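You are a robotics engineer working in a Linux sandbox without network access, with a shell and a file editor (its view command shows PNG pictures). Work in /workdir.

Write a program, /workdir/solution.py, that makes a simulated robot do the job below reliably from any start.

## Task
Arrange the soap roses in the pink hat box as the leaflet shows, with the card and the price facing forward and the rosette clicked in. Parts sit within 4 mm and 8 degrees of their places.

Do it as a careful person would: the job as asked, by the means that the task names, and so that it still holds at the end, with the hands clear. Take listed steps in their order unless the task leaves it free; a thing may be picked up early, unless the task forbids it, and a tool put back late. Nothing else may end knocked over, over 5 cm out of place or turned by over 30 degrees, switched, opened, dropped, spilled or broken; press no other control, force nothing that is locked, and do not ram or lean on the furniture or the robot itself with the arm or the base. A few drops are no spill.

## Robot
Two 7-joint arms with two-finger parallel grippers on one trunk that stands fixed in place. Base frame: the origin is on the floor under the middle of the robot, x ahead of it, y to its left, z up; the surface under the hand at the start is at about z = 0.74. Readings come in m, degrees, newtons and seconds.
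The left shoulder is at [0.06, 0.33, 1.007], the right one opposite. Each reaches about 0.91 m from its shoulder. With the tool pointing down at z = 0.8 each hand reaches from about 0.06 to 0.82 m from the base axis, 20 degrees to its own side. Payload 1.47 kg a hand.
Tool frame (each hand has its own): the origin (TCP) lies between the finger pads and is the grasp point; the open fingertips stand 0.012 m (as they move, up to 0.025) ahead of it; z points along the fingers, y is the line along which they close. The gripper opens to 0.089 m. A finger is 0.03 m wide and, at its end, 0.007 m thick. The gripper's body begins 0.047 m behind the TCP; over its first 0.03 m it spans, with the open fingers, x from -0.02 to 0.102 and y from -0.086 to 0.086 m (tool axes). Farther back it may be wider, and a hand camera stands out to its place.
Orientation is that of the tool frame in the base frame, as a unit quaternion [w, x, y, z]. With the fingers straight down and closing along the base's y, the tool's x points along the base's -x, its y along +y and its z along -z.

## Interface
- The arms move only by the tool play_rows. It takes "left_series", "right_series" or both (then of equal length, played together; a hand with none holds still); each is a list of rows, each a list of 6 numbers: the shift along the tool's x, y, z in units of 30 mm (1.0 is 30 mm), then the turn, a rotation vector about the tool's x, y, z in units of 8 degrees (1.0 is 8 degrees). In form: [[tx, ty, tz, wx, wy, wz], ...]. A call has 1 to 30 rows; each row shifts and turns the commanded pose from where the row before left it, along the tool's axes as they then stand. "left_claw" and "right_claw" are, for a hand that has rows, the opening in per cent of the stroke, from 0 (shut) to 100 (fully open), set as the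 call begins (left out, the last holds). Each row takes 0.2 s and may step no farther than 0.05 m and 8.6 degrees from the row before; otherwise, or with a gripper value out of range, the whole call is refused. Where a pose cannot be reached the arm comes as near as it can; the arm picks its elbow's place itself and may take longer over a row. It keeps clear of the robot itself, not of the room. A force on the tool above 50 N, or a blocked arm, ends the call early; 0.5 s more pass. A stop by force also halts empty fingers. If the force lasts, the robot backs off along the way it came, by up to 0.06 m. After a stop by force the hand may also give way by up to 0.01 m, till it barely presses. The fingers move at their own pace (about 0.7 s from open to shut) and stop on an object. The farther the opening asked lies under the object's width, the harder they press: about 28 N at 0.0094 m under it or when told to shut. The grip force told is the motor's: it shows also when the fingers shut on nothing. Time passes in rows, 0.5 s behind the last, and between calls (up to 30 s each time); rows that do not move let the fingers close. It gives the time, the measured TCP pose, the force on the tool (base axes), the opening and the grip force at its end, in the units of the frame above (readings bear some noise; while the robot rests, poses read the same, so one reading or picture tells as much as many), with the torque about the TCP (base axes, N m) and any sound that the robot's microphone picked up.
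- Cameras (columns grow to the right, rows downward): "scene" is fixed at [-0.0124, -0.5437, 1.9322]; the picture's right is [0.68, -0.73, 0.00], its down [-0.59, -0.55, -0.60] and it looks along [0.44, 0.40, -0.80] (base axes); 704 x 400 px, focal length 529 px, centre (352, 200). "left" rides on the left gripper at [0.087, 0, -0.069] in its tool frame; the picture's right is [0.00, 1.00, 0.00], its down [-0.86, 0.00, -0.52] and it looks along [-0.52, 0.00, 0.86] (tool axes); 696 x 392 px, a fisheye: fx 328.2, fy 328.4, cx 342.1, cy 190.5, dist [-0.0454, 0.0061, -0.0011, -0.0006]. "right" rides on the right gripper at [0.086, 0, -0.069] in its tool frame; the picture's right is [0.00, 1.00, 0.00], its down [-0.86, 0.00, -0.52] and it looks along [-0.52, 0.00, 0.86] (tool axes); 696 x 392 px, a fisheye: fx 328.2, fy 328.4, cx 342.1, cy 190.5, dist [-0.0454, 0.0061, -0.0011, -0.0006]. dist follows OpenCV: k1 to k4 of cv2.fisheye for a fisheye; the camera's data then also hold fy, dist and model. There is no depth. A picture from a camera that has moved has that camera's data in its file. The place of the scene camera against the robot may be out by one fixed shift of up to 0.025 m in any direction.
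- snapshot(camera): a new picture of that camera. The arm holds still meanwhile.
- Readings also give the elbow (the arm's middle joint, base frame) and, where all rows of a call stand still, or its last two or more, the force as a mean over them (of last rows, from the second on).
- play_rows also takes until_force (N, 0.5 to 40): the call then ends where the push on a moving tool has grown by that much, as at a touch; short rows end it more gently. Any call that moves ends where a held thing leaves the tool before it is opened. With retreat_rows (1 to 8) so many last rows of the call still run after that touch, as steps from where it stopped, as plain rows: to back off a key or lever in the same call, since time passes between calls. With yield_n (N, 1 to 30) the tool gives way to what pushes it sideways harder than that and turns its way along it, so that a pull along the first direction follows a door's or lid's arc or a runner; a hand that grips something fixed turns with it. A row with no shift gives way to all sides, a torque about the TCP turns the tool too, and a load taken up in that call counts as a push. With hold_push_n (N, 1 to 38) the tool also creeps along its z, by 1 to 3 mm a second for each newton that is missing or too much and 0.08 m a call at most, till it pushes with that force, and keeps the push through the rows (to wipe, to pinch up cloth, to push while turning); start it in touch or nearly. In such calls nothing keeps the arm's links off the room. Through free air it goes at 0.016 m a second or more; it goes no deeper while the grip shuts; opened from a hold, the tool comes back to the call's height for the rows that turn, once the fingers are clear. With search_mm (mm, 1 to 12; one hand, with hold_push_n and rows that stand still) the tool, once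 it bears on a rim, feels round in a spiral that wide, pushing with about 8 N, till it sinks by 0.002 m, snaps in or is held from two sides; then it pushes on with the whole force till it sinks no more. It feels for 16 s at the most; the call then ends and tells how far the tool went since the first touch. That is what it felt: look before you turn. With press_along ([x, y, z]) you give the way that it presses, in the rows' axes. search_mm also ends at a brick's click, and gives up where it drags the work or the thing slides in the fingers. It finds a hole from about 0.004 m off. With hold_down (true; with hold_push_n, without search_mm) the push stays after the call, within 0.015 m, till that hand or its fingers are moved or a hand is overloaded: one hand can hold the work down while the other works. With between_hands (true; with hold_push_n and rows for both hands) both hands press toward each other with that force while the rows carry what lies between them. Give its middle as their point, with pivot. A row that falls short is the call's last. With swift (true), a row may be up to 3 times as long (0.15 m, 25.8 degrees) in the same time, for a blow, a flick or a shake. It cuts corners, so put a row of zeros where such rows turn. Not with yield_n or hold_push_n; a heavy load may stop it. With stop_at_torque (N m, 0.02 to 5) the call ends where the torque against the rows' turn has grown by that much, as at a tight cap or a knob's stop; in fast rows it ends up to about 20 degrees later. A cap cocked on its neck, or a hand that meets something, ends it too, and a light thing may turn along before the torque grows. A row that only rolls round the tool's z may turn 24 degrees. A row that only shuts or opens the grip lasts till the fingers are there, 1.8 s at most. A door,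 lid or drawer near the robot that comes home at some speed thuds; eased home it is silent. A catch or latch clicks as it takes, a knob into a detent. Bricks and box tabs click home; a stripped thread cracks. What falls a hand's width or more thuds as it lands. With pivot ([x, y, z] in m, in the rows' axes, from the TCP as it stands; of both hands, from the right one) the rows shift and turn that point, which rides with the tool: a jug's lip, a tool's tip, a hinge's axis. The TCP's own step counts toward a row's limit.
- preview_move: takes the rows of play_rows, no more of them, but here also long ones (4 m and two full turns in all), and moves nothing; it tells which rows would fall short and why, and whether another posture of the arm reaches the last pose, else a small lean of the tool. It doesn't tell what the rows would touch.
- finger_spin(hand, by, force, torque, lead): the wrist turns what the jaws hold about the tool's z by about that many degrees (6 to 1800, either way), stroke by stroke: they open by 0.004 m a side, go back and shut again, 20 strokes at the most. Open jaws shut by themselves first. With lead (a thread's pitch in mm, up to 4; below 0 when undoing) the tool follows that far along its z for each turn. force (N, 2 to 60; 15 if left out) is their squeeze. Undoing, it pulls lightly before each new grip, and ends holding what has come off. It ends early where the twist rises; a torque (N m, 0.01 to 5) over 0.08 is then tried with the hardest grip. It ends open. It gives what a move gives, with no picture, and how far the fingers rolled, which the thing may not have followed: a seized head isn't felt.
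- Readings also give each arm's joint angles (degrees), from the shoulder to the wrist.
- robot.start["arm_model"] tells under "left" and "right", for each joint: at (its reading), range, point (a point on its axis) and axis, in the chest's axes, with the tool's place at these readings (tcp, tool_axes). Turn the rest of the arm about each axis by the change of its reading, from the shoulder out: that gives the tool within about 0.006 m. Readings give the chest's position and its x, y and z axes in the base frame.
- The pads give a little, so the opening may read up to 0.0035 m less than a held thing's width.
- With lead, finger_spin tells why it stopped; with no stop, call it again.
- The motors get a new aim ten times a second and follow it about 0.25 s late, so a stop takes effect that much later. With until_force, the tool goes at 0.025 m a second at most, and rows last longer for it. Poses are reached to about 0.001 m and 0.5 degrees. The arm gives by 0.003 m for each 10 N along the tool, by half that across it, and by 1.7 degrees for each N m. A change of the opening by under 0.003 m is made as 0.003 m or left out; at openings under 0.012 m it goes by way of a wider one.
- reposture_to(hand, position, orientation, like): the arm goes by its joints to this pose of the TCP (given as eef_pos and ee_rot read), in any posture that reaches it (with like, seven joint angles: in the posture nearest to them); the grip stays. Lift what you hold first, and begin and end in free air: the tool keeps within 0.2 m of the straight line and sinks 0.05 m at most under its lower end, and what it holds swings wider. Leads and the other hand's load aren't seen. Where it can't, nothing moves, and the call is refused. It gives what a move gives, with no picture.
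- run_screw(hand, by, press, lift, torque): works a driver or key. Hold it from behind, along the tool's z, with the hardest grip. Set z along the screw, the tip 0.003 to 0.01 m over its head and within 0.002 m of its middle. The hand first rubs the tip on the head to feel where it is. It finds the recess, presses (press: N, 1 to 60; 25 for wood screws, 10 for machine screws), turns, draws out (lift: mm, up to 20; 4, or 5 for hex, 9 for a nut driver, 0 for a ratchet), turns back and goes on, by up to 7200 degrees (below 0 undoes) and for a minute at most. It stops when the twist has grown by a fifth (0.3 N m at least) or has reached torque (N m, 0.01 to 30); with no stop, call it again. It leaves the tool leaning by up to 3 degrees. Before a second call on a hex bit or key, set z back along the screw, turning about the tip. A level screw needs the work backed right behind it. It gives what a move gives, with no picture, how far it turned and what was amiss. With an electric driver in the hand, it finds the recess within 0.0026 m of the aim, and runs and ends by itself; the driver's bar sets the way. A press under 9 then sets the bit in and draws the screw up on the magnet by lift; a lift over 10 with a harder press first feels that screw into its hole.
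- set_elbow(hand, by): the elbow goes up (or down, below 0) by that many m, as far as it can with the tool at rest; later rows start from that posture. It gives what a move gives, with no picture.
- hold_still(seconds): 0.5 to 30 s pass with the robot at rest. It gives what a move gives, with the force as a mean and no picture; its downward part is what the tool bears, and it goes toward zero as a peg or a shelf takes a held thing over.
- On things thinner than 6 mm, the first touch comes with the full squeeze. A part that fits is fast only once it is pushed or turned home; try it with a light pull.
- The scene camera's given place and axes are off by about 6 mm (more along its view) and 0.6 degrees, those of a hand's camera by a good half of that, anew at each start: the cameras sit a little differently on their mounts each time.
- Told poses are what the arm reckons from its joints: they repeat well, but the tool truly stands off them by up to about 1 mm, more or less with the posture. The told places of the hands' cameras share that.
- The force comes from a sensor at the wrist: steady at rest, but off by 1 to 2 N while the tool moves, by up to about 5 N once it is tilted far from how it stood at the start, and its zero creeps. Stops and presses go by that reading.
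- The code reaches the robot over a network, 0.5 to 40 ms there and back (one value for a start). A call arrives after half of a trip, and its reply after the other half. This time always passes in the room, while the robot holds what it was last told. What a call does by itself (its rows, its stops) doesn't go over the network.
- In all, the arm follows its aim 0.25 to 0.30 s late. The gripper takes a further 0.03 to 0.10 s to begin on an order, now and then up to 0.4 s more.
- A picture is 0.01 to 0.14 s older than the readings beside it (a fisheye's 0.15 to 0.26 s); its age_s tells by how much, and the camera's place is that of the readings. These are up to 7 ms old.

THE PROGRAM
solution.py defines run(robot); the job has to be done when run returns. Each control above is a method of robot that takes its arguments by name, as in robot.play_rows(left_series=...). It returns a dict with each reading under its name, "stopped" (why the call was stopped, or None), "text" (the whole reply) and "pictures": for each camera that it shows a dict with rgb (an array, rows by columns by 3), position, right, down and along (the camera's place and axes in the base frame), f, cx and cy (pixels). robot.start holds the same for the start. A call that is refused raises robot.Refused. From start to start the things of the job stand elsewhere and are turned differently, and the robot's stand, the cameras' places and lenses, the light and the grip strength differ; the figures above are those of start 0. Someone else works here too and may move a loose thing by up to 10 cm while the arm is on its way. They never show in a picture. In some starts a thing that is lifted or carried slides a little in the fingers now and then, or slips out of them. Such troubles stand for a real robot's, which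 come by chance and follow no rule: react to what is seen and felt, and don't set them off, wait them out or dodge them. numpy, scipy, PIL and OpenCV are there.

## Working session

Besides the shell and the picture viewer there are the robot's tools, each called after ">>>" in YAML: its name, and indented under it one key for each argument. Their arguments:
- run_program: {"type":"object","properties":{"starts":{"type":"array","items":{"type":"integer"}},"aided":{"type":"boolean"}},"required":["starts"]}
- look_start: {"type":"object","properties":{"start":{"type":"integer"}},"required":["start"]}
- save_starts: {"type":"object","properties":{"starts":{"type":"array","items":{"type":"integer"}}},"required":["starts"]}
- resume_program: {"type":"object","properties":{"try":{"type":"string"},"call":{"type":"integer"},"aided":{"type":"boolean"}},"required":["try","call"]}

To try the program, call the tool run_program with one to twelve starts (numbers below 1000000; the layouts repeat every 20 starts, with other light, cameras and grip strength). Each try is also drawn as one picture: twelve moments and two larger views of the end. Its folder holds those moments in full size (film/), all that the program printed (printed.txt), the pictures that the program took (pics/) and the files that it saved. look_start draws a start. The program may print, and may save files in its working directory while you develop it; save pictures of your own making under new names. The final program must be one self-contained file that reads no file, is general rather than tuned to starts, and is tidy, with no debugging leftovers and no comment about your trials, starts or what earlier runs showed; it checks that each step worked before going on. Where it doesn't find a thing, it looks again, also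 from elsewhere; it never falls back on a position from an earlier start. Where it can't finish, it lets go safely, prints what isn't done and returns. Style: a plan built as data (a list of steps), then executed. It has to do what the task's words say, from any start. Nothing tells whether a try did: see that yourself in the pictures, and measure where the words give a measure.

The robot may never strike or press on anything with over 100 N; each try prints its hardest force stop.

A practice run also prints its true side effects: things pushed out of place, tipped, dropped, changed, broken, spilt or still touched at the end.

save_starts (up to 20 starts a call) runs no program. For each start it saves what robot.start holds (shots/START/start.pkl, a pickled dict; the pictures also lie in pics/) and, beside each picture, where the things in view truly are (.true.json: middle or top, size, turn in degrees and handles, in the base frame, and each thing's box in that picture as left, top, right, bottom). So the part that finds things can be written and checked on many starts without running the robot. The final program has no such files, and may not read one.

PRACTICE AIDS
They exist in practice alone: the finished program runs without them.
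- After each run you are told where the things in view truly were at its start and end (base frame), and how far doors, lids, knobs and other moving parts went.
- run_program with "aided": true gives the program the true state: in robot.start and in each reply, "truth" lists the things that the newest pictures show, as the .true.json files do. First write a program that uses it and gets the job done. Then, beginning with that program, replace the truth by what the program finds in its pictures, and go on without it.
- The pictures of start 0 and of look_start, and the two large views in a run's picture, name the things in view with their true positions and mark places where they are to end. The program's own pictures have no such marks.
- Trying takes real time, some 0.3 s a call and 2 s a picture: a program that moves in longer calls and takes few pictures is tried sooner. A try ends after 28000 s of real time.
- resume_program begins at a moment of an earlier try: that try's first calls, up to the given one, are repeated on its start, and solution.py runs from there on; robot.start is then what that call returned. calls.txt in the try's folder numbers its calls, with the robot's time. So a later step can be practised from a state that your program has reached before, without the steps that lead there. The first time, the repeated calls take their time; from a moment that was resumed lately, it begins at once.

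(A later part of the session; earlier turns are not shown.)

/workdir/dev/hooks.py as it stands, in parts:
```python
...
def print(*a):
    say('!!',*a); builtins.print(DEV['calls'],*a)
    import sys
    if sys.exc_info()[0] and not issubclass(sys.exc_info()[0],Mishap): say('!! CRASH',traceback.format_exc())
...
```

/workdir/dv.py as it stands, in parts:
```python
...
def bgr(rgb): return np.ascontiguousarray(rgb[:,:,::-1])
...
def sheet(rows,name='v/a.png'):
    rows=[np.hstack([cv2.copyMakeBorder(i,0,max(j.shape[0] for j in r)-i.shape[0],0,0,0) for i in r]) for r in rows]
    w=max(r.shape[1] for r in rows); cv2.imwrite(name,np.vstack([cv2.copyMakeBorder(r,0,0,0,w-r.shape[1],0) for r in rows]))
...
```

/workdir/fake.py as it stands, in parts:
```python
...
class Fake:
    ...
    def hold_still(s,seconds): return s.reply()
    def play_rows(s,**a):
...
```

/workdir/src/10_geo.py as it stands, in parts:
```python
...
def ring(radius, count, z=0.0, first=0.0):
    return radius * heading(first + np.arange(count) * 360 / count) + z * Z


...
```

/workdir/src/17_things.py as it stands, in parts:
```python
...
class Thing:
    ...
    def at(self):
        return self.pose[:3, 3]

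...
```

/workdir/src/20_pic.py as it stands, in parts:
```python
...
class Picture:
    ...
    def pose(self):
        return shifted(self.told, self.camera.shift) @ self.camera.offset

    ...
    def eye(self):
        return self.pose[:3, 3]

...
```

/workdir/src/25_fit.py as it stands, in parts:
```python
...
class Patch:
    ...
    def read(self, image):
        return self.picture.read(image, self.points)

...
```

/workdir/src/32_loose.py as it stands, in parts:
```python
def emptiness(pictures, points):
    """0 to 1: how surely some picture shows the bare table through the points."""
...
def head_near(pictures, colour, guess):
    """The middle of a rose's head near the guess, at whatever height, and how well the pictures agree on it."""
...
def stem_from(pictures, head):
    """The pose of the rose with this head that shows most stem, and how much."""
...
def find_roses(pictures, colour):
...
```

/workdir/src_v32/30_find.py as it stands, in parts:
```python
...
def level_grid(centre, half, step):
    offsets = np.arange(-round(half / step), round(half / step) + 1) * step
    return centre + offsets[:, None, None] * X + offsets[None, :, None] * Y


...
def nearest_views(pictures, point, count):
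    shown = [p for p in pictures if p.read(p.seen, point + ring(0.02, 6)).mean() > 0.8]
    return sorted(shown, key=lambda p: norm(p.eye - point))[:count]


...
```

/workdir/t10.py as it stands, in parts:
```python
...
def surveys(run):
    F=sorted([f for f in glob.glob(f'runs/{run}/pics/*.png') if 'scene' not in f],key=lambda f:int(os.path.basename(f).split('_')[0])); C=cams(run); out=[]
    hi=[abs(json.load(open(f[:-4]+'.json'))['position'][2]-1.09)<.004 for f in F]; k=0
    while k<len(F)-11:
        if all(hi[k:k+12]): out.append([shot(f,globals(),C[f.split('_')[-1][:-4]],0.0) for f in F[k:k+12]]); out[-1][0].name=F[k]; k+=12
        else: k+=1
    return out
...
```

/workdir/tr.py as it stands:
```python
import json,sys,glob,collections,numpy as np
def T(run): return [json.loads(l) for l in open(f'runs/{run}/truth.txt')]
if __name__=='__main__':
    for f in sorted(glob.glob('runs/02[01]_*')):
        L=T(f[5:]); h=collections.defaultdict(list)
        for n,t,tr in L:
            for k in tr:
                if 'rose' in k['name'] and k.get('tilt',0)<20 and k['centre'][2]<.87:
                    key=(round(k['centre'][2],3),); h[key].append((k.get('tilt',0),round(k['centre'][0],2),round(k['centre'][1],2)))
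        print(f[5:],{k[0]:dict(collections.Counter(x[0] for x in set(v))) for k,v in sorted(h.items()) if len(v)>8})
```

```bash
cd /workdir && cat t10.py | head -40; cat dv.py | head -60; cat src/20_pic.py
```

```text
from dv import *
import sys,json,re
from tr import T
exec(src())
def cams(run):
    C={}
    for f in sorted(glob.glob(f'runs/{run}/fit_*.pkl'))[:12]:
        for p in kept(f,globals())[0]:
            C[tuple(p.camera.offset[:3,3].round(6))]=p
    out={}
    for p in C.values():
        for h in ('left','right'):
            d=json.load(open(f'runs/{run}/pics/000_{h}.json'))
            if np.allclose(p.centre,[d['cx'],d['cy']],atol=.01) and np.allclose(p.focal[0],d['f'],atol=.01): out[h]=p.camera
    return out
def surveys(run):
    F=sorted([f for f in glob.glob(f'runs/{run}/pics/*.png') if 'scene' not in f],key=lambda f:int(os.path.basename(f).split('_')[0])); C=cams(run); out=[]
    hi=[abs(json.load(open(f[:-4]+'.json'))['position'][2]-1.09)<.004 for f in F]; k=0
    while k<len(F)-11:
        if all(hi[k:k+12]): out.append([shot(f,globals(),C[f.split('_')[-1][:-4]],0.0) for f in F[k:k+12]]); out[-1][0].name=F[k]; k+=12
        else: k+=1
    return out
if __name__=='__main__':
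  for run in sys.argv[1:]:
    S=surveys(run); print(run,[os.path.basename(s[0].name) for s in S]); P=S[-1]; tr=T(run)
    print(' truth',{(t['name'][:4],tuple(t['centre']),t['yaw'],t['tilt']) for c,_,th in tr[-400:] for t in th if 'rose' in t['name'] and t['tilt']>20 and t['centre'][2]<.8 and not any(norm(np.array(t['centre'])-u['centre'])<.003 for u in tr[30][2])})
    for c in ('cream','pink','red'): print([(c,t.at.round(3),round(azimuth(t.pose[:3,2])-90),round(angle(t.pose[:3,2],-Z)),round(float(t.score),2)) for t in find_roses(P,c) if t.score>.3 and not t.upright])
import pickle,glob,cv2,numpy as np,os
from mont import mont
np.set_printoptions(precision=4,suppress=True,linewidth=200)
def src(*names):
    return ''.join(open(f).read()+'\n\n' for f in sorted(glob.glob('/workdir/src/*.py')) if not names or os.path.basename(f)[:2] in names)
def log(s):
    return pickle.load(open(sorted(glob.glob(f'/workdir/runs/*_start{s}/log.pkl'))[-1],'rb'))
def bgr(rgb): return np.ascontiguousarray(rgb[:,:,::-1])
def truth(L):
    T={}
    for t in L['start']['truth']+[t for v in L['views'] for t in v['truth']]:
        if not any(k[0]==t['name'] and np.linalg.norm(np.array(k[1])-t['centre'])<0.005 for k in T): T[(t['name'],tuple(t['centre']))]=t
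    return list(T.values())
def pics(L,G,tags=('survey','cal')):
    cams={h:G['Camera']() for h in ('left','right')}
    P=[]
    for v in L['views']:
        if v['tag'] in tags:
            p=G['Picture'](v['pic'],cams[v['hand']],v['reading'][v['hand']+'_grip_width']); p.hand=v['hand']; p.tag=v['tag']; p.reading=v['reading']; P.append(p)
    for h in cams: G['learn_wood'](cams[h],[p for p in P if p.hand==h and p.tag=='survey'])
    return P,cams

COL=dict(wood=(40,60,80),stem=(0,255,0),foam=(0,110,0),cream=(255,255,255),pink=(255,0,255),red=(0,0,255),box=(200,150,200))
def classes(p):
    o=sum(p.map(k)[...,None]*np.array(c) for k,c in COL.items())+(1-p.seen)[...,None]*(bgr(p.rgb)*1.5+[60,0,0])
    return np.clip(o,0,255).astype(np.uint8)
def calibrated(s,G,tags=('survey','cal')):
    L=log(s); P,cams=pics(L,G,tags); e,box,ris=pickle.load(open('/workdir/cal.pkl','rb'))[s]
    for h,c in cams.items(): c.error=e[h]; c.offset=G['nudged'](np.eye(4),e[h])
    return L,P,box,ris
def overlay(S,pose,scale=1):
    out=[]
    for p in S.patches:
        im=bgr(p.picture.read(p.picture.rgb,p.points)); g=np.clip(p.gain[0]*127+128,0,255).astype(np.uint8)
        for im in (np.clip(im*1.3,0,255).astype(np.uint8),cv2.cvtColor(g,cv2.COLOR_GRAY2BGR)):
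            im=cv2.resize(im,None,fx=scale,fy=scale,interpolation=cv2.INTER_CUBIC)
            for coat,col in list(zip(S.coats,((255,255,0),(0,255,255),(255,0,0))))[::-1]:
                for b in coat.bodies:
                    cv2.polylines(im,[cv2.convexHull(np.round(((p.project(pose[None],b)[0]+.5)*scale-.5)*16).astype(np.int32))],True,col,1,cv2.LINE_AA,4)
            out.append(im)
    return out
def kept(f,G):
    d=pickle.load(open(f,'rb')); P=[]
    for k in d['pics']:
        p=object.__new__(G['Picture']); p.__dict__.update({a:b for a,b in k.items() if a not in('png','offset','wood','shift')})
        p.rgb=cv2.imdecode(k['png'],1); p.maps={}; p.screen=None; p.camera=G['Camera'](); p.camera.offset=k['offset']; p.camera.wood=k['wood']; p.camera.shift=k.get('shift',np.zeros(3)); P.append(p)
    return P,d['pose'],d['start']
def sheet(rows,name='v/a.png'):
    rows=[np.hstack([cv2.copyMakeBorder(i,0,max(j.shape[0] for j in r)-i.shape[0],0,0,0) for i in r]) for r in rows]
    w=max(r.shape[1] for r in rows); cv2.imwrite(name,np.vstack([cv2.copyMakeBorder(r,0,0,0,w-r.shape[1],0) for r in rows]))
def shot(f,G,cam,opening=0.04):
    import json
    d=json.load(open(f[:-4]+'.json')); d['rgb']=bgr(cv2.imread(f)); return G['Picture'](d,cam,opening)
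# ---------------------------------------------------------------- pictures

def ramp(x, low, high):
    """0 at low, 1 at high, straight in between."""
    return np.clip((x - low) / (high - low), 0, 1)


def band(x, low, high, soft):
    return ramp(x, low - soft, low + soft) * ramp(x, high + soft, high - soft)


# Each takes a pixel's brightness, red and blue (logarithms, the wood's being 0) and gives 0 to 1.
COLOURS = {
    'wood': lambda l, r, b: band(r + 0.5 * b + 0.08 * l, -0.06, 0.15, 0.02) * band(b, -0.3, 0.15, 0.02) * ramp(l, -1.7, -1.4),
    'lit': lambda l, r, b: np.minimum(np.exp(l) / 1.5, 1),
    'warm': lambda l, r, b: ramp(b, 0.2, 0.0),
    'green': lambda l, r, b: ramp(-r - 0.5 * np.maximum(b, 0), 0.12, 0.42) * ramp(b, 0.3, 0.2),
    'stem': lambda l, r, b: ramp(-r, 0.12, 0.42) * ramp(-b, 0.01, 0.11),
    'foam': lambda l, r, b: ramp(-r, 0.3, 0.45) * band(b, -0.1, 0.2, 0.04),
    'cream': lambda l, r, b: ramp(0.4 * b - r - 0.11 * l, 0.1, 0.16) * band(r, -0.33, 0.04, 0.03) * band(b, -0.1, 0.4, 0.04),
    'pink': lambda l, r, b: ramp(b, 0.2, 0.45) * ramp(r, 0.1, 0.3) * ramp(r - b, 0.45, 0.2),
    'red': lambda l, r, b: ramp(r, 0.35, 0.7) * ramp(r - b, 0.2, 0.45) * ramp(b, 0.0, 0.15),
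    'satin': lambda l, r, b: ramp(b, 0.15, 0.4) * ramp(r + b, 0.35, 0.75),
    'paper': lambda l, r, b: ramp(b, 0.08, 0.2) * ramp(r - b, 0.5, 0.3) * ramp(l, -1.3, -1.0),
    'white': lambda l, r, b: ramp(b - r, 0.07, 0.16) * ramp(r + b, 0.34, 0.24) * ramp(r + b, -0.16, -0.08) * ramp(l, -1.3, -1.0),
    'hole': lambda l, r, b: ramp(cv2.morphologyEx(l, cv2.MORPH_BLACKHAT, disc(7)), 0.25, 0.7) * ramp(r, -0.2, -0.1),
    'dark': lambda l, r, b: ramp(l, -0.95, -1.25) * ramp(r + 0.11 * l, 0, -0.06),
    'box': lambda l, r, b: band(r, -0.07, 0.3, 0.05) * band(b, 0.2, 0.48, 0.05),
}


class Camera:
    """What is learnt about a hand's camera: how it sits on its mount, how far its arm's readings are off, how it shows the wood."""

    def __init__(self):
        self.offset, self.shift = np.eye(4), np.zeros(3)
        self.wood = None


class Picture:
    """A fisheye picture with its place, and maps of how well each pixel fits the job's colours."""

    def __init__(self, data, camera, opening):
        self.rgb, self.camera, self.opening = data['rgb'], camera, opening
        self.maps, self.screen = {}, None
        told = np.column_stack([data['right'], data['down'], data['along']])
        self.told = frame(data['position'], Rotation.from_matrix(told).as_matrix())
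        self.focal, self.centre = np.array([data['f'], data['fy']]), np.array([data['cx'], data['cy']])
        self.lens = np.r_[data['dist'][::-1], 1]
        self.size = np.array(self.rgb.shape[1::-1])

    @property
    def pose(self):
        return shifted(self.told, self.camera.shift) @ self.camera.offset

    @property
    def eye(self):
        return self.pose[:3, 3]

    def project(self, points, pose=None):
        pose = self.pose if pose is None else pose
        v = (points - pose[:3, 3]) @ pose[:3, :3]
        r = np.hypot(v[..., 0], v[..., 1]) + 1e-12
        theta = np.minimum(np.arctan2(r, v[..., 2]), 1.6)
        return v[..., :2] * (theta * np.polyval(self.lens, theta ** 2) / r)[..., None] * self.focal + self.centre

    def rays(self, pixels):
        xy = (np.asarray(pixels, float) - self.centre) / self.focal
        r = theta = norm(xy) + 1e-12
        for _ in range(6):
            theta = r / np.polyval(self.lens, np.minimum(theta, 1.6) ** 2)
        v = np.concatenate([xy * (np.sin(theta) / r)[..., None], np.cos(theta)[..., None]], -1)
        return v @ self.pose[:3, :3].T

    def on_level(self, pixels, z):
        rays = self.rays(pixels)
        return self.eye + rays * ((z - self.eye[2]) / np.minimum(rays[..., 2], -1e-3))[..., None]

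    def hides(self, points):
        """Which of the points lie behind the screen, a drum as wide as the box, given by the middle of its top."""
        sight, off = self.eye - points, (self.screen - points)[..., :2]
        below = (self.screen[2] - points[..., 2]) / np.maximum(sight[..., 2], 1e-3)
        share = np.clip((off * sight[..., :2]).sum(-1) / (norm(sight[..., :2]) ** 2 + 1e-9), 0, below)
        return (below > 0) & (norm(off - share[..., None] * sight[..., :2]) < BOX_RADIUS)

    def behind(self, screen):
        picture = copy(self)
        picture.screen = screen
        return picture

    def read(self, image, points):
        """The image's values where the points show; 0 outside of it and behind the screen."""
        pixels = self.project(points).astype(np.float32).reshape(-1, 2)
        if self.screen is not None:
            pixels[self.hides(points).ravel()] = -9
        count = len(pixels)
        if not count:
            return np.zeros(points.shape[:-1] + image.shape[2:])
        pixels = np.resize(pixels, (-(-count // 500), 500, 2))
        values = cv2.remap(image, pixels, None, cv2.INTER_LINEAR)
        return values.reshape(-1, *image.shape[2:])[:count].reshape(*points.shape[:-1], *image.shape[2:])

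    @property
    def raw_tones(self):
        """Per pixel the logarithms of brightness, red over green and blue over green."""
        r, g, b = np.log(cv2.GaussianBlur(self.rgb.astype(np.float32), (0, 0), 0.8) + 6).transpose(2, 0, 1)
        return np.dstack([np.maximum(np.maximum(r, g), b), r - g, b - g])

    @property
    def tones(self):
        return self.raw_tones - self.camera.wood

    @cached_property
    def seen(self):
        """1 where the pixel shows the room, 0 at the own fingers and the picture's edges."""
        seen = np.zeros(self.rgb.shape[:2], np.float32)
        cv2.circle(seen, tuple(self.centre.astype(int).tolist()), 325, 1.0, -1)
        seen[:3], seen[-32:] = 0, 0
        for block in finger_blocks(self.opening):
            corners = self.project(grid(*block), CAMERA @ self.camera.offset)
            cv2.fillConvexPoly(seen, cv2.convexHull(corners.astype(np.int32)), 0.0)
        return cv2.erode(seen, np.ones((11, 11)))

    @cached_property
    def bare(self):
        """1 where nothing but wood shows."""
        return cv2.GaussianBlur(self.map('wood'), (0, 0), 1.2)

    def map(self, colour):
        if colour not in self.maps:
            self.maps[colour] = (255 * COLOURS[colour](*self.tones.transpose(2, 0, 1)) * self.seen).astype(np.uint8)
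        return self.maps[colour] / np.float32(255)


def learn_wood(camera, pictures):
    """Takes the commonest colour on the table as the camera's reference."""
    table = grid(np.arange(0.25, 0.75, 0.01), np.arange(-0.45, 0.55, 0.01), [TABLE])
    tones = np.concatenate([p.read(p.raw_tones, table) for p in pictures])
    tones = tones[tones[:, 0] > np.log(60)]
    wood = np.median(tones, 0)
    for _ in range(4):
        wood = np.median(tones[norm(tones[:, 1:] - wood[1:]) < 0.12], 0)
    camera.wood = wood.astype(np.float32)
```

```bash
cd /workdir && cat > t36.py <<'E'
from t10 import *
run='038_start117'
S=surveys(run); print(len(S))
rows=[]
for P in S[1:4]:
    print([(t.at.round(3),round(float(t.score),2)) for t in find_roses(P,'red') if t.score>.05 and t.at[1]>.4])
    g=np.array([.68,.49,.76]); V=nearest_views(P,g,4); print(len(V),[p.eye.round(2) for p in V])
    head,ro=head_near(V,'red',g); pose,st=stem_from(V,head); print(head,ro,st,pose[:3,2],emptiness(V,head+ring(.035,12)).mean())
    rows.append([bgr(p.read(p.rgb,level_grid(g,.09,.0006)))[::-1,::-1] for p in V])
sheet(rows)
E
timeout 300 python t36.py
```

```text
6
[(array([0.764, 0.464, 0.759]), 0.87), (array([0.655, 0.492, 0.751]), 0.34), (array([0.963, 0.568, 0.761]), 0.08), (array([0.963, 0.567, 0.76 ]), 0.08), (array([0.858, 0.544, 0.789]), 0.07), (array([0.642, 0.468, 0.789]), 0.24), (array([0.766, 0.476, 0.789]), 0.15)]
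4 [array([0.58, 0.46, 1.09]), array([0.77, 0.4 , 1.09]), array([0.57, 0.18, 1.09]), array([0.75, 0.13, 1.09])]
[0.659 0.469 0.756] 0.9342568 0.4129752 [-0.1674  0.9532 -0.2517] 0.9990237
[(array([0.764, 0.464, 0.759]), 0.87), (array([0.655, 0.492, 0.751]), 0.34), (array([0.963, 0.568, 0.761]), 0.08), (array([0.963, 0.567, 0.76 ]), 0.08), (array([0.858, 0.544, 0.789]), 0.07), (array([0.646, 0.468, 0.789]), 0.21), (array([0.766, 0.476, 0.789]), 0.15)]
4 [array([0.58, 0.46, 1.09]), array([0.77, 0.4 , 1.09]), array([0.57, 0.18, 1.09]), array([0.75, 0.13, 1.09])]
[0.659 0.469 0.756] 0.9385514 0.3842149 [-0.1388  0.9664 -0.2162] 0.9989142
[(array([0.655, 0.492, 0.751]), 0.32), (array([0.963, 0.567, 0.762]), 0.09), (array([0.858, 0.544, 0.789]), 0.07), (array([0.642, 0.468, 0.789]), 0.24)]
4 [array([0.58, 0.46, 1.09]), array([0.77, 0.4 , 1.09]), array([0.57, 0.18, 1.09]), array([0.75, 0.13, 1.09])]
[0.659 0.469 0.756] 0.9320682 0.42291525 [-0.1674  0.9532 -0.2517] 0.99906784
```

View /workdir/v/a.png

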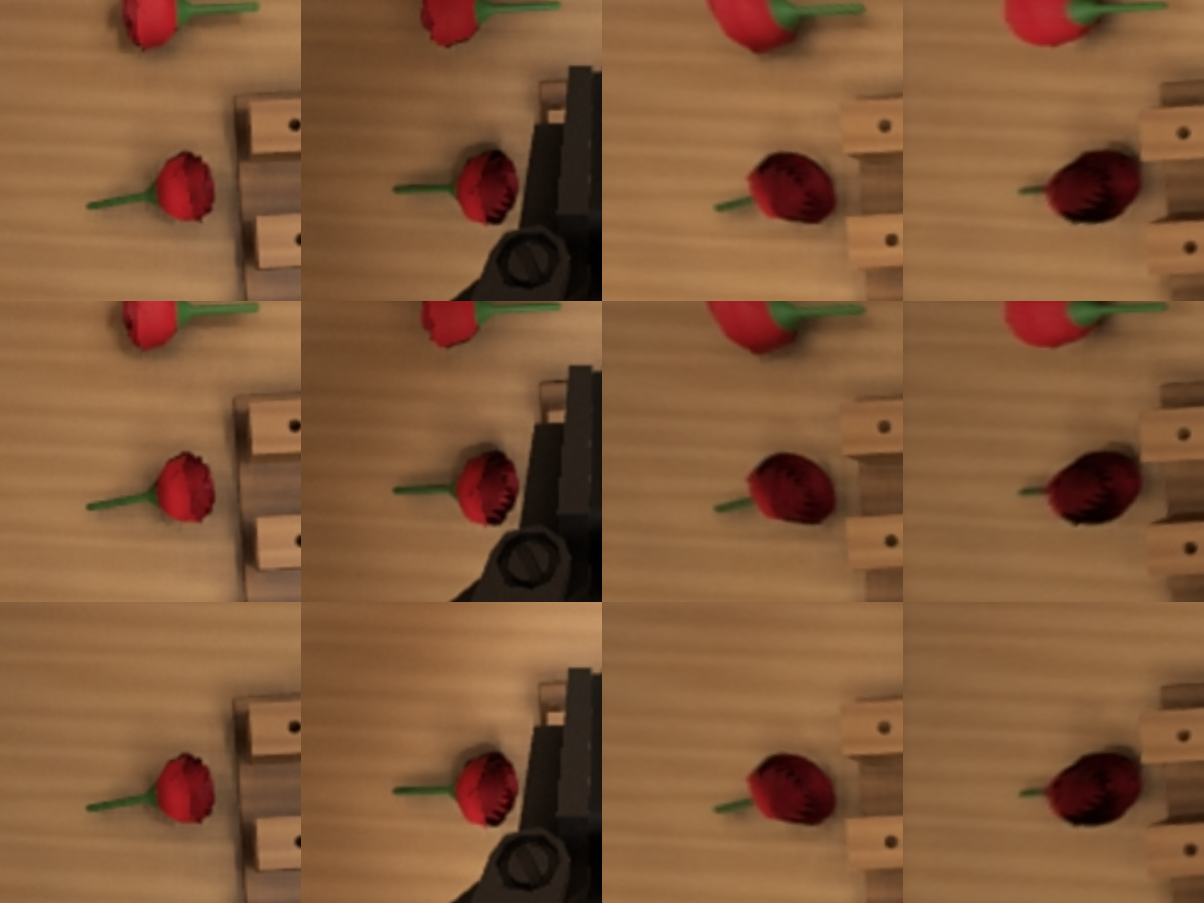

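```bash
cd /workdir && cat > solution.py <<'E'
import numpy as np
from scipy.spatial.transform import Rotation
def run(robot):
    r=robot.start
    def show(tag,r): print(tag,np.round(r['left_eef_pos'],4),r['left_wrist_force'],r['left_moment'],r['left_grip_width'],r.get('stopped'),r.get('heard'))
    show('start',r)
    w,*v=r['left_ee_rot']; R=Rotation.from_quat([*v,w]).as_matrix(); print(R.round(3))
    up=R.T@[0,0,1]
    def mv(d,n=1,**k): return robot.play_rows(left_series=[list(up*d/n/.03)+[0,0,0]]*n,**k)
    show('still',robot.hold_still(seconds=.5))
    show('lift50',mv(.05,3))
    show('still',robot.hold_still(seconds=.5))
    robot.snapshot(camera='left'); robot.snapshot(camera='scene')
    show('down',mv(-.05,10,until_force=6))
    show('still',robot.hold_still(seconds=.5))
    robot.snapshot(camera='scene')
    show('open',robot.play_rows(left_series=[[0]*6],left_claw=55))
    show('still',robot.hold_still(seconds=.5))
    show('shut',robot.play_rows(left_series=[[0]*6],left_claw=37))
    show('still',robot.hold_still(seconds=.5))
    for k in range(5): show('lift10',mv(.01))
    robot.snapshot(camera='left'); robot.snapshot(camera='scene')
E
```

```text
(no output)
```

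>>> resume_program:
  try: "038_start120"
  call: 294
  aided: true

```text
start 120: the program ran to its end; ended at 415 s after 19 calls; force stops 0; side effects: soap rose cream is still touched; picture: runs/039_start120/film.png
truly, at the start (base frame, m): pink hat box middle [0.616, 0.036, 0.781], turned -81.0 degrees; green foam riser middle [0.38, -0.041, 0.769], turned 19.0 degrees; pink soap rose middle [0.456, -0.395, 0.759], turned -27.0 degrees; cream soap rose middle [0.332, 0.179, 0.759], turned -52.0 degrees; pink soap rose middle [0.784, 0.373, 0.759], turned 36.0 degrees; cream soap rose middle [0.393, 0.386, 0.759], turned 89.0 degrees; pink soap rose middle [0.496, 0.207, 0.789], turned -91.0 degrees; cream soap rose middle [0.582, 0.447, 0.759], turned -171.0 degrees; pink soap rose middle [0.7, 0.337, 0.789], turned -91.0 degrees; cream soap rose middle [0.628, 0.203, 0.789], turned -91.0 degrees; pink soap rose middle [0.321, -0.188, 0.759], turned 44.0 degrees; cream soap rose middle [0.407, 0.305, 0.756], turned 159.0 degrees; red soap rose middle [0.565, 0.272, 0.789], turned -91.0 degrees; red soap rose middle [0.564, 0.338, 0.789], turned -91.0 degrees; red soap rose middle [0.563, 0.205, 0.789], turned -91.0 degrees; red soap rose middle [0.683, 0.446, 0.759], turned 169.0 degrees
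truly, at the end (base frame, m): pink hat box middle [0.614, 0.035, 0.781], turned -80.0 degrees; green foam riser middle [0.62, 0.036, 0.839], turned 64.0 degrees; pink soap rose middle [0.456, -0.395, 0.759], turned -27.0 degrees; cream soap rose middle [0.332, 0.179, 0.759], turned -52.0 degrees; pink soap rose middle [0.784, 0.373, 0.759], turned 36.0 degrees; cream soap rose middle [0.393, 0.386, 0.759], turned 89.0 degrees; pink soap rose middle [0.496, 0.207, 0.789], turned -91.0 degrees; cream soap rose middle [0.582, 0.447, 0.759], turned -171.0 degrees; pink soap rose middle [0.7, 0.337, 0.789], turned -91.0 degrees; cream soap rose middle [0.627, 0.202, 0.838], turned -92.0 degrees; pink soap rose middle [0.321, -0.188, 0.759], turned 44.0 degrees; cream soap rose middle [0.407, 0.305, 0.756], turned 159.0 degrees; red soap rose middle [0.564, 0.273, 0.789], turned -91.0 degrees; red soap rose middle [0.564, 0.339, 0.789], turned -91.0 degrees; red soap rose middle [0.563, 0.205, 0.789], turned -91.0 degrees; red soap rose middle [0.683, 0.446, 0.759], turned 169.0 degrees
start [0.6212 0.2021 0.8358] [-0.2, -0.7, 0.1] [-0.04, 0.07, -0.01] 0.0394 None None
[[ 0.951 -0.259  0.168]
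 [-0.254 -0.966 -0.05 ]
 [ 0.175  0.005 -0.984]]
still [0.6211 0.2021 0.8359] [-0.1, -0.6, 0.1] [-0.04, 0.09, -0.01] 0.0394 None None
lift50 [0.6213 0.2022 0.8861] [0.6, -0.2, -0.1] [0.03, 0.09, 0.0] 0.0394 None None
still [0.6212 0.2023 0.8861] [0.7, -0.2, -0.2] [0.04, 0.1, -0.01] 0.0394 None None
down [0.6212 0.2022 0.8368] [0.2, 0.1, 0.7] [0.02, 0.07, 0.0] 0.0394 None None
still [0.6211 0.2022 0.8368] [0.4, 0.1, 0.0] [0.03, 0.07, -0.01] 0.0394 None None
open [0.6211 0.2022 0.8369] [0.5, -0.1, 0.1] [0.03, 0.08, -0.01] 0.0491 None None
still [0.6211 0.2022 0.8368] [0.5, 0.0, 0.1] [0.01, 0.08, -0.01] 0.0491 None None
shut [0.6211 0.2023 0.8369] [0.3, -0.1, 0.3] [0.0, 0.06, 0.0] 0.0394 None None
still [0.6211 0.2023 0.8369] [0.3, -0.1, 0.3] [0.02, 0.06, 0.0] 0.0394 None None
lift10 [0.6208 0.2023 0.8464] [0.0, -0.2, -0.1] [0.03, 0.0, 0.01] 0.0394 None None
lift10 [0.6207 0.2023 0.8558] [0.3, 0.0, -0.4] [0.01, 0.03, 0.0] 0.0394 None None
lift10 [0.6205 0.2018 0.8663] [0.6, -0.1, -0.4] [0.01, 0.08, -0.02] 0.0394 None None
lift10 [0.6203 0.2018 0.876 ] [0.3, -0.1, -0.4] [0.02, 0.05, 0.0] 0.0394 None None
lift10 [0.6205 0.2019 0.8864] [0.6, 0.3, -0.3] [-0.04, 0.08, -0.02] 0.0394 None None
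```

```bash
cd /workdir && sed -i "/show('lift50'/,+1d" solution.py
```

```text
(no output)
```

>>> resume_program:
  try: "038_start120"
  call: 295
  aided: true

```text
start 120: the program ran to its end; ended at 414 s after 17 calls; force stops 0; side effects: none; picture: runs/040_start120/film.png
truly, at the start (base frame, m): pink hat box middle [0.616, 0.036, 0.781], turned -81.0 degrees; green foam riser middle [0.38, -0.041, 0.769], turned 19.0 degrees; pink soap rose middle [0.456, -0.395, 0.759], turned -27.0 degrees; cream soap rose middle [0.332, 0.179, 0.759], turned -52.0 degrees; pink soap rose middle [0.784, 0.373, 0.759], turned 36.0 degrees; cream soap rose middle [0.393, 0.386, 0.759], turned 89.0 degrees; pink soap rose middle [0.496, 0.207, 0.789], turned -91.0 degrees; cream soap rose middle [0.582, 0.447, 0.759], turned -171.0 degrees; pink soap rose middle [0.7, 0.337, 0.789], turned -91.0 degrees; cream soap rose middle [0.628, 0.203, 0.789], turned -91.0 degrees; pink soap rose middle [0.321, -0.188, 0.759], turned 44.0 degrees; cream soap rose middle [0.407, 0.305, 0.756], turned 159.0 degrees; red soap rose middle [0.565, 0.272, 0.789], turned -91.0 degrees; red soap rose middle [0.564, 0.338, 0.789], turned -91.0 degrees; red soap rose middle [0.563, 0.205, 0.789], turned -91.0 degrees; red soap rose middle [0.683, 0.446, 0.759], turned 169.0 degrees
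truly, at the end (base frame, m): pink hat box middle [0.614, 0.035, 0.781], turned -80.0 degrees; green foam riser middle [0.62, 0.036, 0.839], turned 64.0 degrees; pink soap rose middle [0.456, -0.395, 0.759], turned -27.0 degrees; cream soap rose middle [0.332, 0.179, 0.759], turned -52.0 degrees; pink soap rose middle [0.788, 0.415, 0.753], turned 39.0 degrees; cream soap rose middle [0.393, 0.386, 0.759], turned 89.0 degrees; pink soap rose middle [0.509, 0.192, 0.789], turned -128.0 degrees; cream soap rose middle [0.582, 0.447, 0.759], turned -171.0 degrees; pink soap rose middle [0.834, 0.236, 0.784], turned -16.0 degrees; cream soap rose middle [0.534, 0.204, 0.797], turned -73.0 degrees; pink soap rose middle [0.321, -0.188, 0.759], turned 44.0 degrees; cream soap rose middle [0.407, 0.305, 0.756], turned 159.0 degrees; red soap rose middle [0.574, 0.261, 0.789], turned -95.0 degrees; red soap rose middle [0.574, 0.327, 0.789], turned -77.0 degrees; red soap rose middle [0.714, 0.124, 0.777], turned 2.0 degrees; red soap rose middle [0.683, 0.446, 0.759], turned 169.0 degrees
start [0.6202 0.2023 0.8862] [0.2, 0.3, -5.1] [-0.16, 0.09, -0.04] 0.0394 None None
[[ 0.951 -0.26   0.17 ]
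 [-0.254 -0.966 -0.055]
 [ 0.178  0.009 -0.984]]
still [0.6211 0.2024 0.8862] [0.6, -0.2, -4.8] [-0.13, 0.11, -0.03] 0.0394 None None
down [0.6215 0.202  0.8578] [0.3, -0.1, 0.6] [0.06, 0.11, 0.0] 0.0394 stopped in row 8 (left hand): the force on the tool changed by as much as was asked; the commanded pose now lies on the row's line, as far along as the tool got None
still [0.6208 0.2029 0.8578] [0.1, -0.2, 0.3] [0.05, 0.04, 0.0] 0.0394 None None
open [0.6209 0.2028 0.8578] [0.1, -0.2, 0.3] [0.05, 0.02, 0.0] 0.0491 None None
still [0.6209 0.2028 0.8579] [0.1, -0.2, 0.3] [0.05, 0.02, 0.0] 0.0491 None None
shut [0.6209 0.2028 0.8579] [0.2, -0.1, 0.2] [0.03, 0.03, 0.0] 0.0331 None None
still [0.6209 0.2028 0.8579] [0.2, -0.1, 0.2] [0.02, 0.04, -0.01] 0.0331 None None
lift10 [0.6205 0.2028 0.8674] [0.2, 0.1, -0.1] [0.0, 0.02, -0.01] 0.0331 None None
lift10 [0.6209 0.2021 0.8776] [0.4, -0.3, 0.0] [0.06, 0.07, 0.0] 0.0331 None None
lift10 [0.6209 0.2018 0.8882] [0.5, 0.0, 0.0] [0.01, 0.07, -0.01] 0.0331 None None
lift10 [0.6212 0.202  0.8974] [0.5, 0.0, -0.3] [0.0, 0.07, -0.01] 0.0331 None None
lift10 [0.6211 0.202  0.9077] [0.3, -0.3, 0.0] [0.05, 0.04, -0.01] 0.0331 None None
```

```bash
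cd /workdir && cat ed.py; grep -h "slide [a-z]* 4 to" runs/038_start11[3-9]/log.txt runs/038_start12[12]/log.txt runs/036_*/log.txt | cut -c1-110 | head -40; cat src/17_things.py | sed -n 60,135p
```

```text
def sub(p,*pairs):
    s=open(p).read()
    for a,b in zip(pairs[::2],pairs[1::2]):
        assert a in s,(p,a)
        s=s.replace(a,b)
    open(p,'w').write(s)
def between(p,a,b,new):
    s=open(p).read(); i=s.index(a); j=s.index(b,i) if b else len(s)
    open(p,'w').write(s[:i]+new+s[j:])
[554 804s 936r]   slide right 4 to [0.4492 0.0466 0.9701] short 2.3 ang 0.3
[994 1465s 1654r]   slide right 4 to [0.4493 0.0389 0.9608] short 2.3 ang 0.1
[775 1111s 1258r]   slide left 4 to [0.6659 0.077  0.9285] short 27.2 ang 1.1
[793 1140s 1298r]   slide left 4 to [0.6626 0.0778 0.9227] short 25.2 ang 1.0
[796 1144s 1311r]   slide left 4 to [0.6652 0.0778 0.9227] short 14.2 ang 1.3
[1027 1479s 1714r]   slide left 4 to [0.7657 0.4457 0.7751] short 2.9 ang 0.4
[126 174s 273r]   slide left 4 to [0.6167 0.0103 0.8856] short 2.1 ang 0.2
[498 710s 858r]   slide left 4 to [0.5526 0.0596 0.9046] short 2.6 ang 0.2
[705 1016s 1155r]   slide left 4 to [ 0.4499 -0.042   0.9679] short 2.6 ang 0.1
[786 1440s 1495r]   slide right 4 to [ 0.2483 -0.4608  0.7829] short 2.2 ang 0.4

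SHEETS = ('card', 'price')
STEM = [lathe((0.0025, 0.0), (0.0025, 0.0395), (0.0012, 0.041)), lathe((0.0026, 0.002), (0.0055, -0.004))]
HEAD = [lathe((0.008, -0.008), (0.0165, -0.014), (0.0195, -0.023), (0.0185, -0.034), (0.013, -0.040))]
POST = [grid([-0.0027, 0.014], [-0.0045, 0.0045], [-0.005, 0.005]), lathe((0.003, 0.005), (0.003, 0.0205), (0.0014, 0.0225))]
SATIN = [lathe((0.016, 0.0125), (0.0246, 0.019), (0.0246, 0.0255), (0.013, 0.032))[:, ::-1] - 0.0055 * Z]
CARD = [grid([-0.001, 0.001], [-0.028, 0.028], [-0.019, 0.019])]
STICK = [lathe((0.0013, 0.022), (0.0013, 0.095))]
PRICE = [grid([-0.0008, 0.0008], [-0.021, 0.021], [-0.014, 0.028])]
TAB = [grid([-0.0008, 0.0008], [-0.015, 0.015], [0.028, 0.058])]

SOLIDS = {
    'box': [rod(BOX_RADIUS + 0.002, TABLE - FOAM, RIM), block((0.095, 0.114), (-0.05, -0.03), (-0.022, 0.006)),
            block((0.088, 0.106), (0.027, 0.066), (-0.022, 0.006))],
    'riser': [rod(RISER_RADIUS, -RISER_HEIGHT, 0), rod(0.008, 0, TUBE)],
    'rose': [rod(0.02, -0.039, -0.008), rod(0.003, -0.008, 0.041)],
    'rosette': [Solid(frame([0.023, 0, -0.0055], axes(X, Z)), (0.024, 0.008)), block((-0.003, 0.015), (-0.005, 0.005), (-0.005, 0.022))],
    'price': [block((-0.001, 0.001), (-0.021, 0.021), (-0.014, 0.058))],
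    'card': [block((-0.001, 0.001), (-0.028, 0.028), (-0.019, 0.019)), rod(0.002, 0.019, 0.097)],
}

# The two wooden boards that the parts come on: their holes as seen from above, and their bodies.
PLATE = block((-0.131, 0.131), (-0.1, 0.1), (0, 0.008))
RACK_ROWS, RACK_HOLES = 0.0673 * np.array([1.5, 0.5, -0.5, -1.5]), 0.0673 * np.array([-1, 0, 1])
RACK_BARS = [block((x - 0.0155, x + 0.0155), (-0.093, 0.093), (0, RACKS)) for x in RACK_ROWS]
HOLDERS = np.array([[0.030, -0.065, 0], [-0.035, -0.062, 0], [-0.094, -0.061, 0]])
BOARDS = [(grid(RACK_ROWS, RACK_HOLES, [0]), [PLATE, *RACK_BARS]),
          (np.r_[grid(RACK_ROWS[:1], RACK_HOLES, [0]), HOLDERS],
           [PLATE, RACK_BARS[0], *[Solid(frame(at + RACKS / 2 * Z), (0.009, y, RACKS / 2)) for at, y in zip(HOLDERS, (0.009, 0.02, 0.009))]])]


@dataclass(eq=False)
class Thing:
    kind: str
    pose: np.ndarray
    colour: str = ''
    score: float = 0.0
    place: object = None
    retries: int = 0
    held: str = ''

    @property
    def at(self):
        return self.pose[:3, 3]

    @property
    def upright(self):
        return self.kind == 'riser' or bool(self.pose[2, 2] < -0.9)

    @property
    def name(self):
        return f'{self.colour} {self.kind}'.strip()

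    @property
    def solids(self):
        return [Solid(self.pose @ solid.pose, solid.half) for solid in SOLIDS[self.kind]]

    @property
    def coats(self):
        if self.kind == 'rose' and self.held == 'head':
            return [Coat('stem', STEM)]
        if self.kind == 'rose' and (self.held or self.upright):
            return [Coat(self.colour, HEAD, 0.15)]
        if self.kind == 'rose':
            return [Coat('stem', STEM, 1.0, (self.colour,)), Coat(self.colour, HEAD, 0.25, ('stem',))]
        if self.kind == 'rosette':
            bodies = [body * [1, 0.7 if self.held else 1, 1] for body in POST + SATIN]
            return [Coat('satin' if self.held else 'post', bodies[:2]), Coat('satin', bodies, 0.6)]
        if self.kind == 'card' and self.held:
            return [Coat('white', CARD, 0.02, ('satin',)), Coat('line', STICK)]
        if self.kind == 'price' and self.held:
            # Only its edges count, so that white things behind it do not draw it their way.
            return [Coat('white', price_end(grown), weight, ('satin',)) for grown, weight in ((0, 2), (0.003, -1), (-0.003, -1))]
        if self.kind == 'card':
            return [Coat('white', CARD, 1.0, ('satin',))] if self.upright else [Coat('paper', CARD, 1.0, ('satin',)), Coat('line', STICK)]
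        return [Coat('white', PRICE if self.upright else PRICE + TAB, 1.0, ('satin',))]
```

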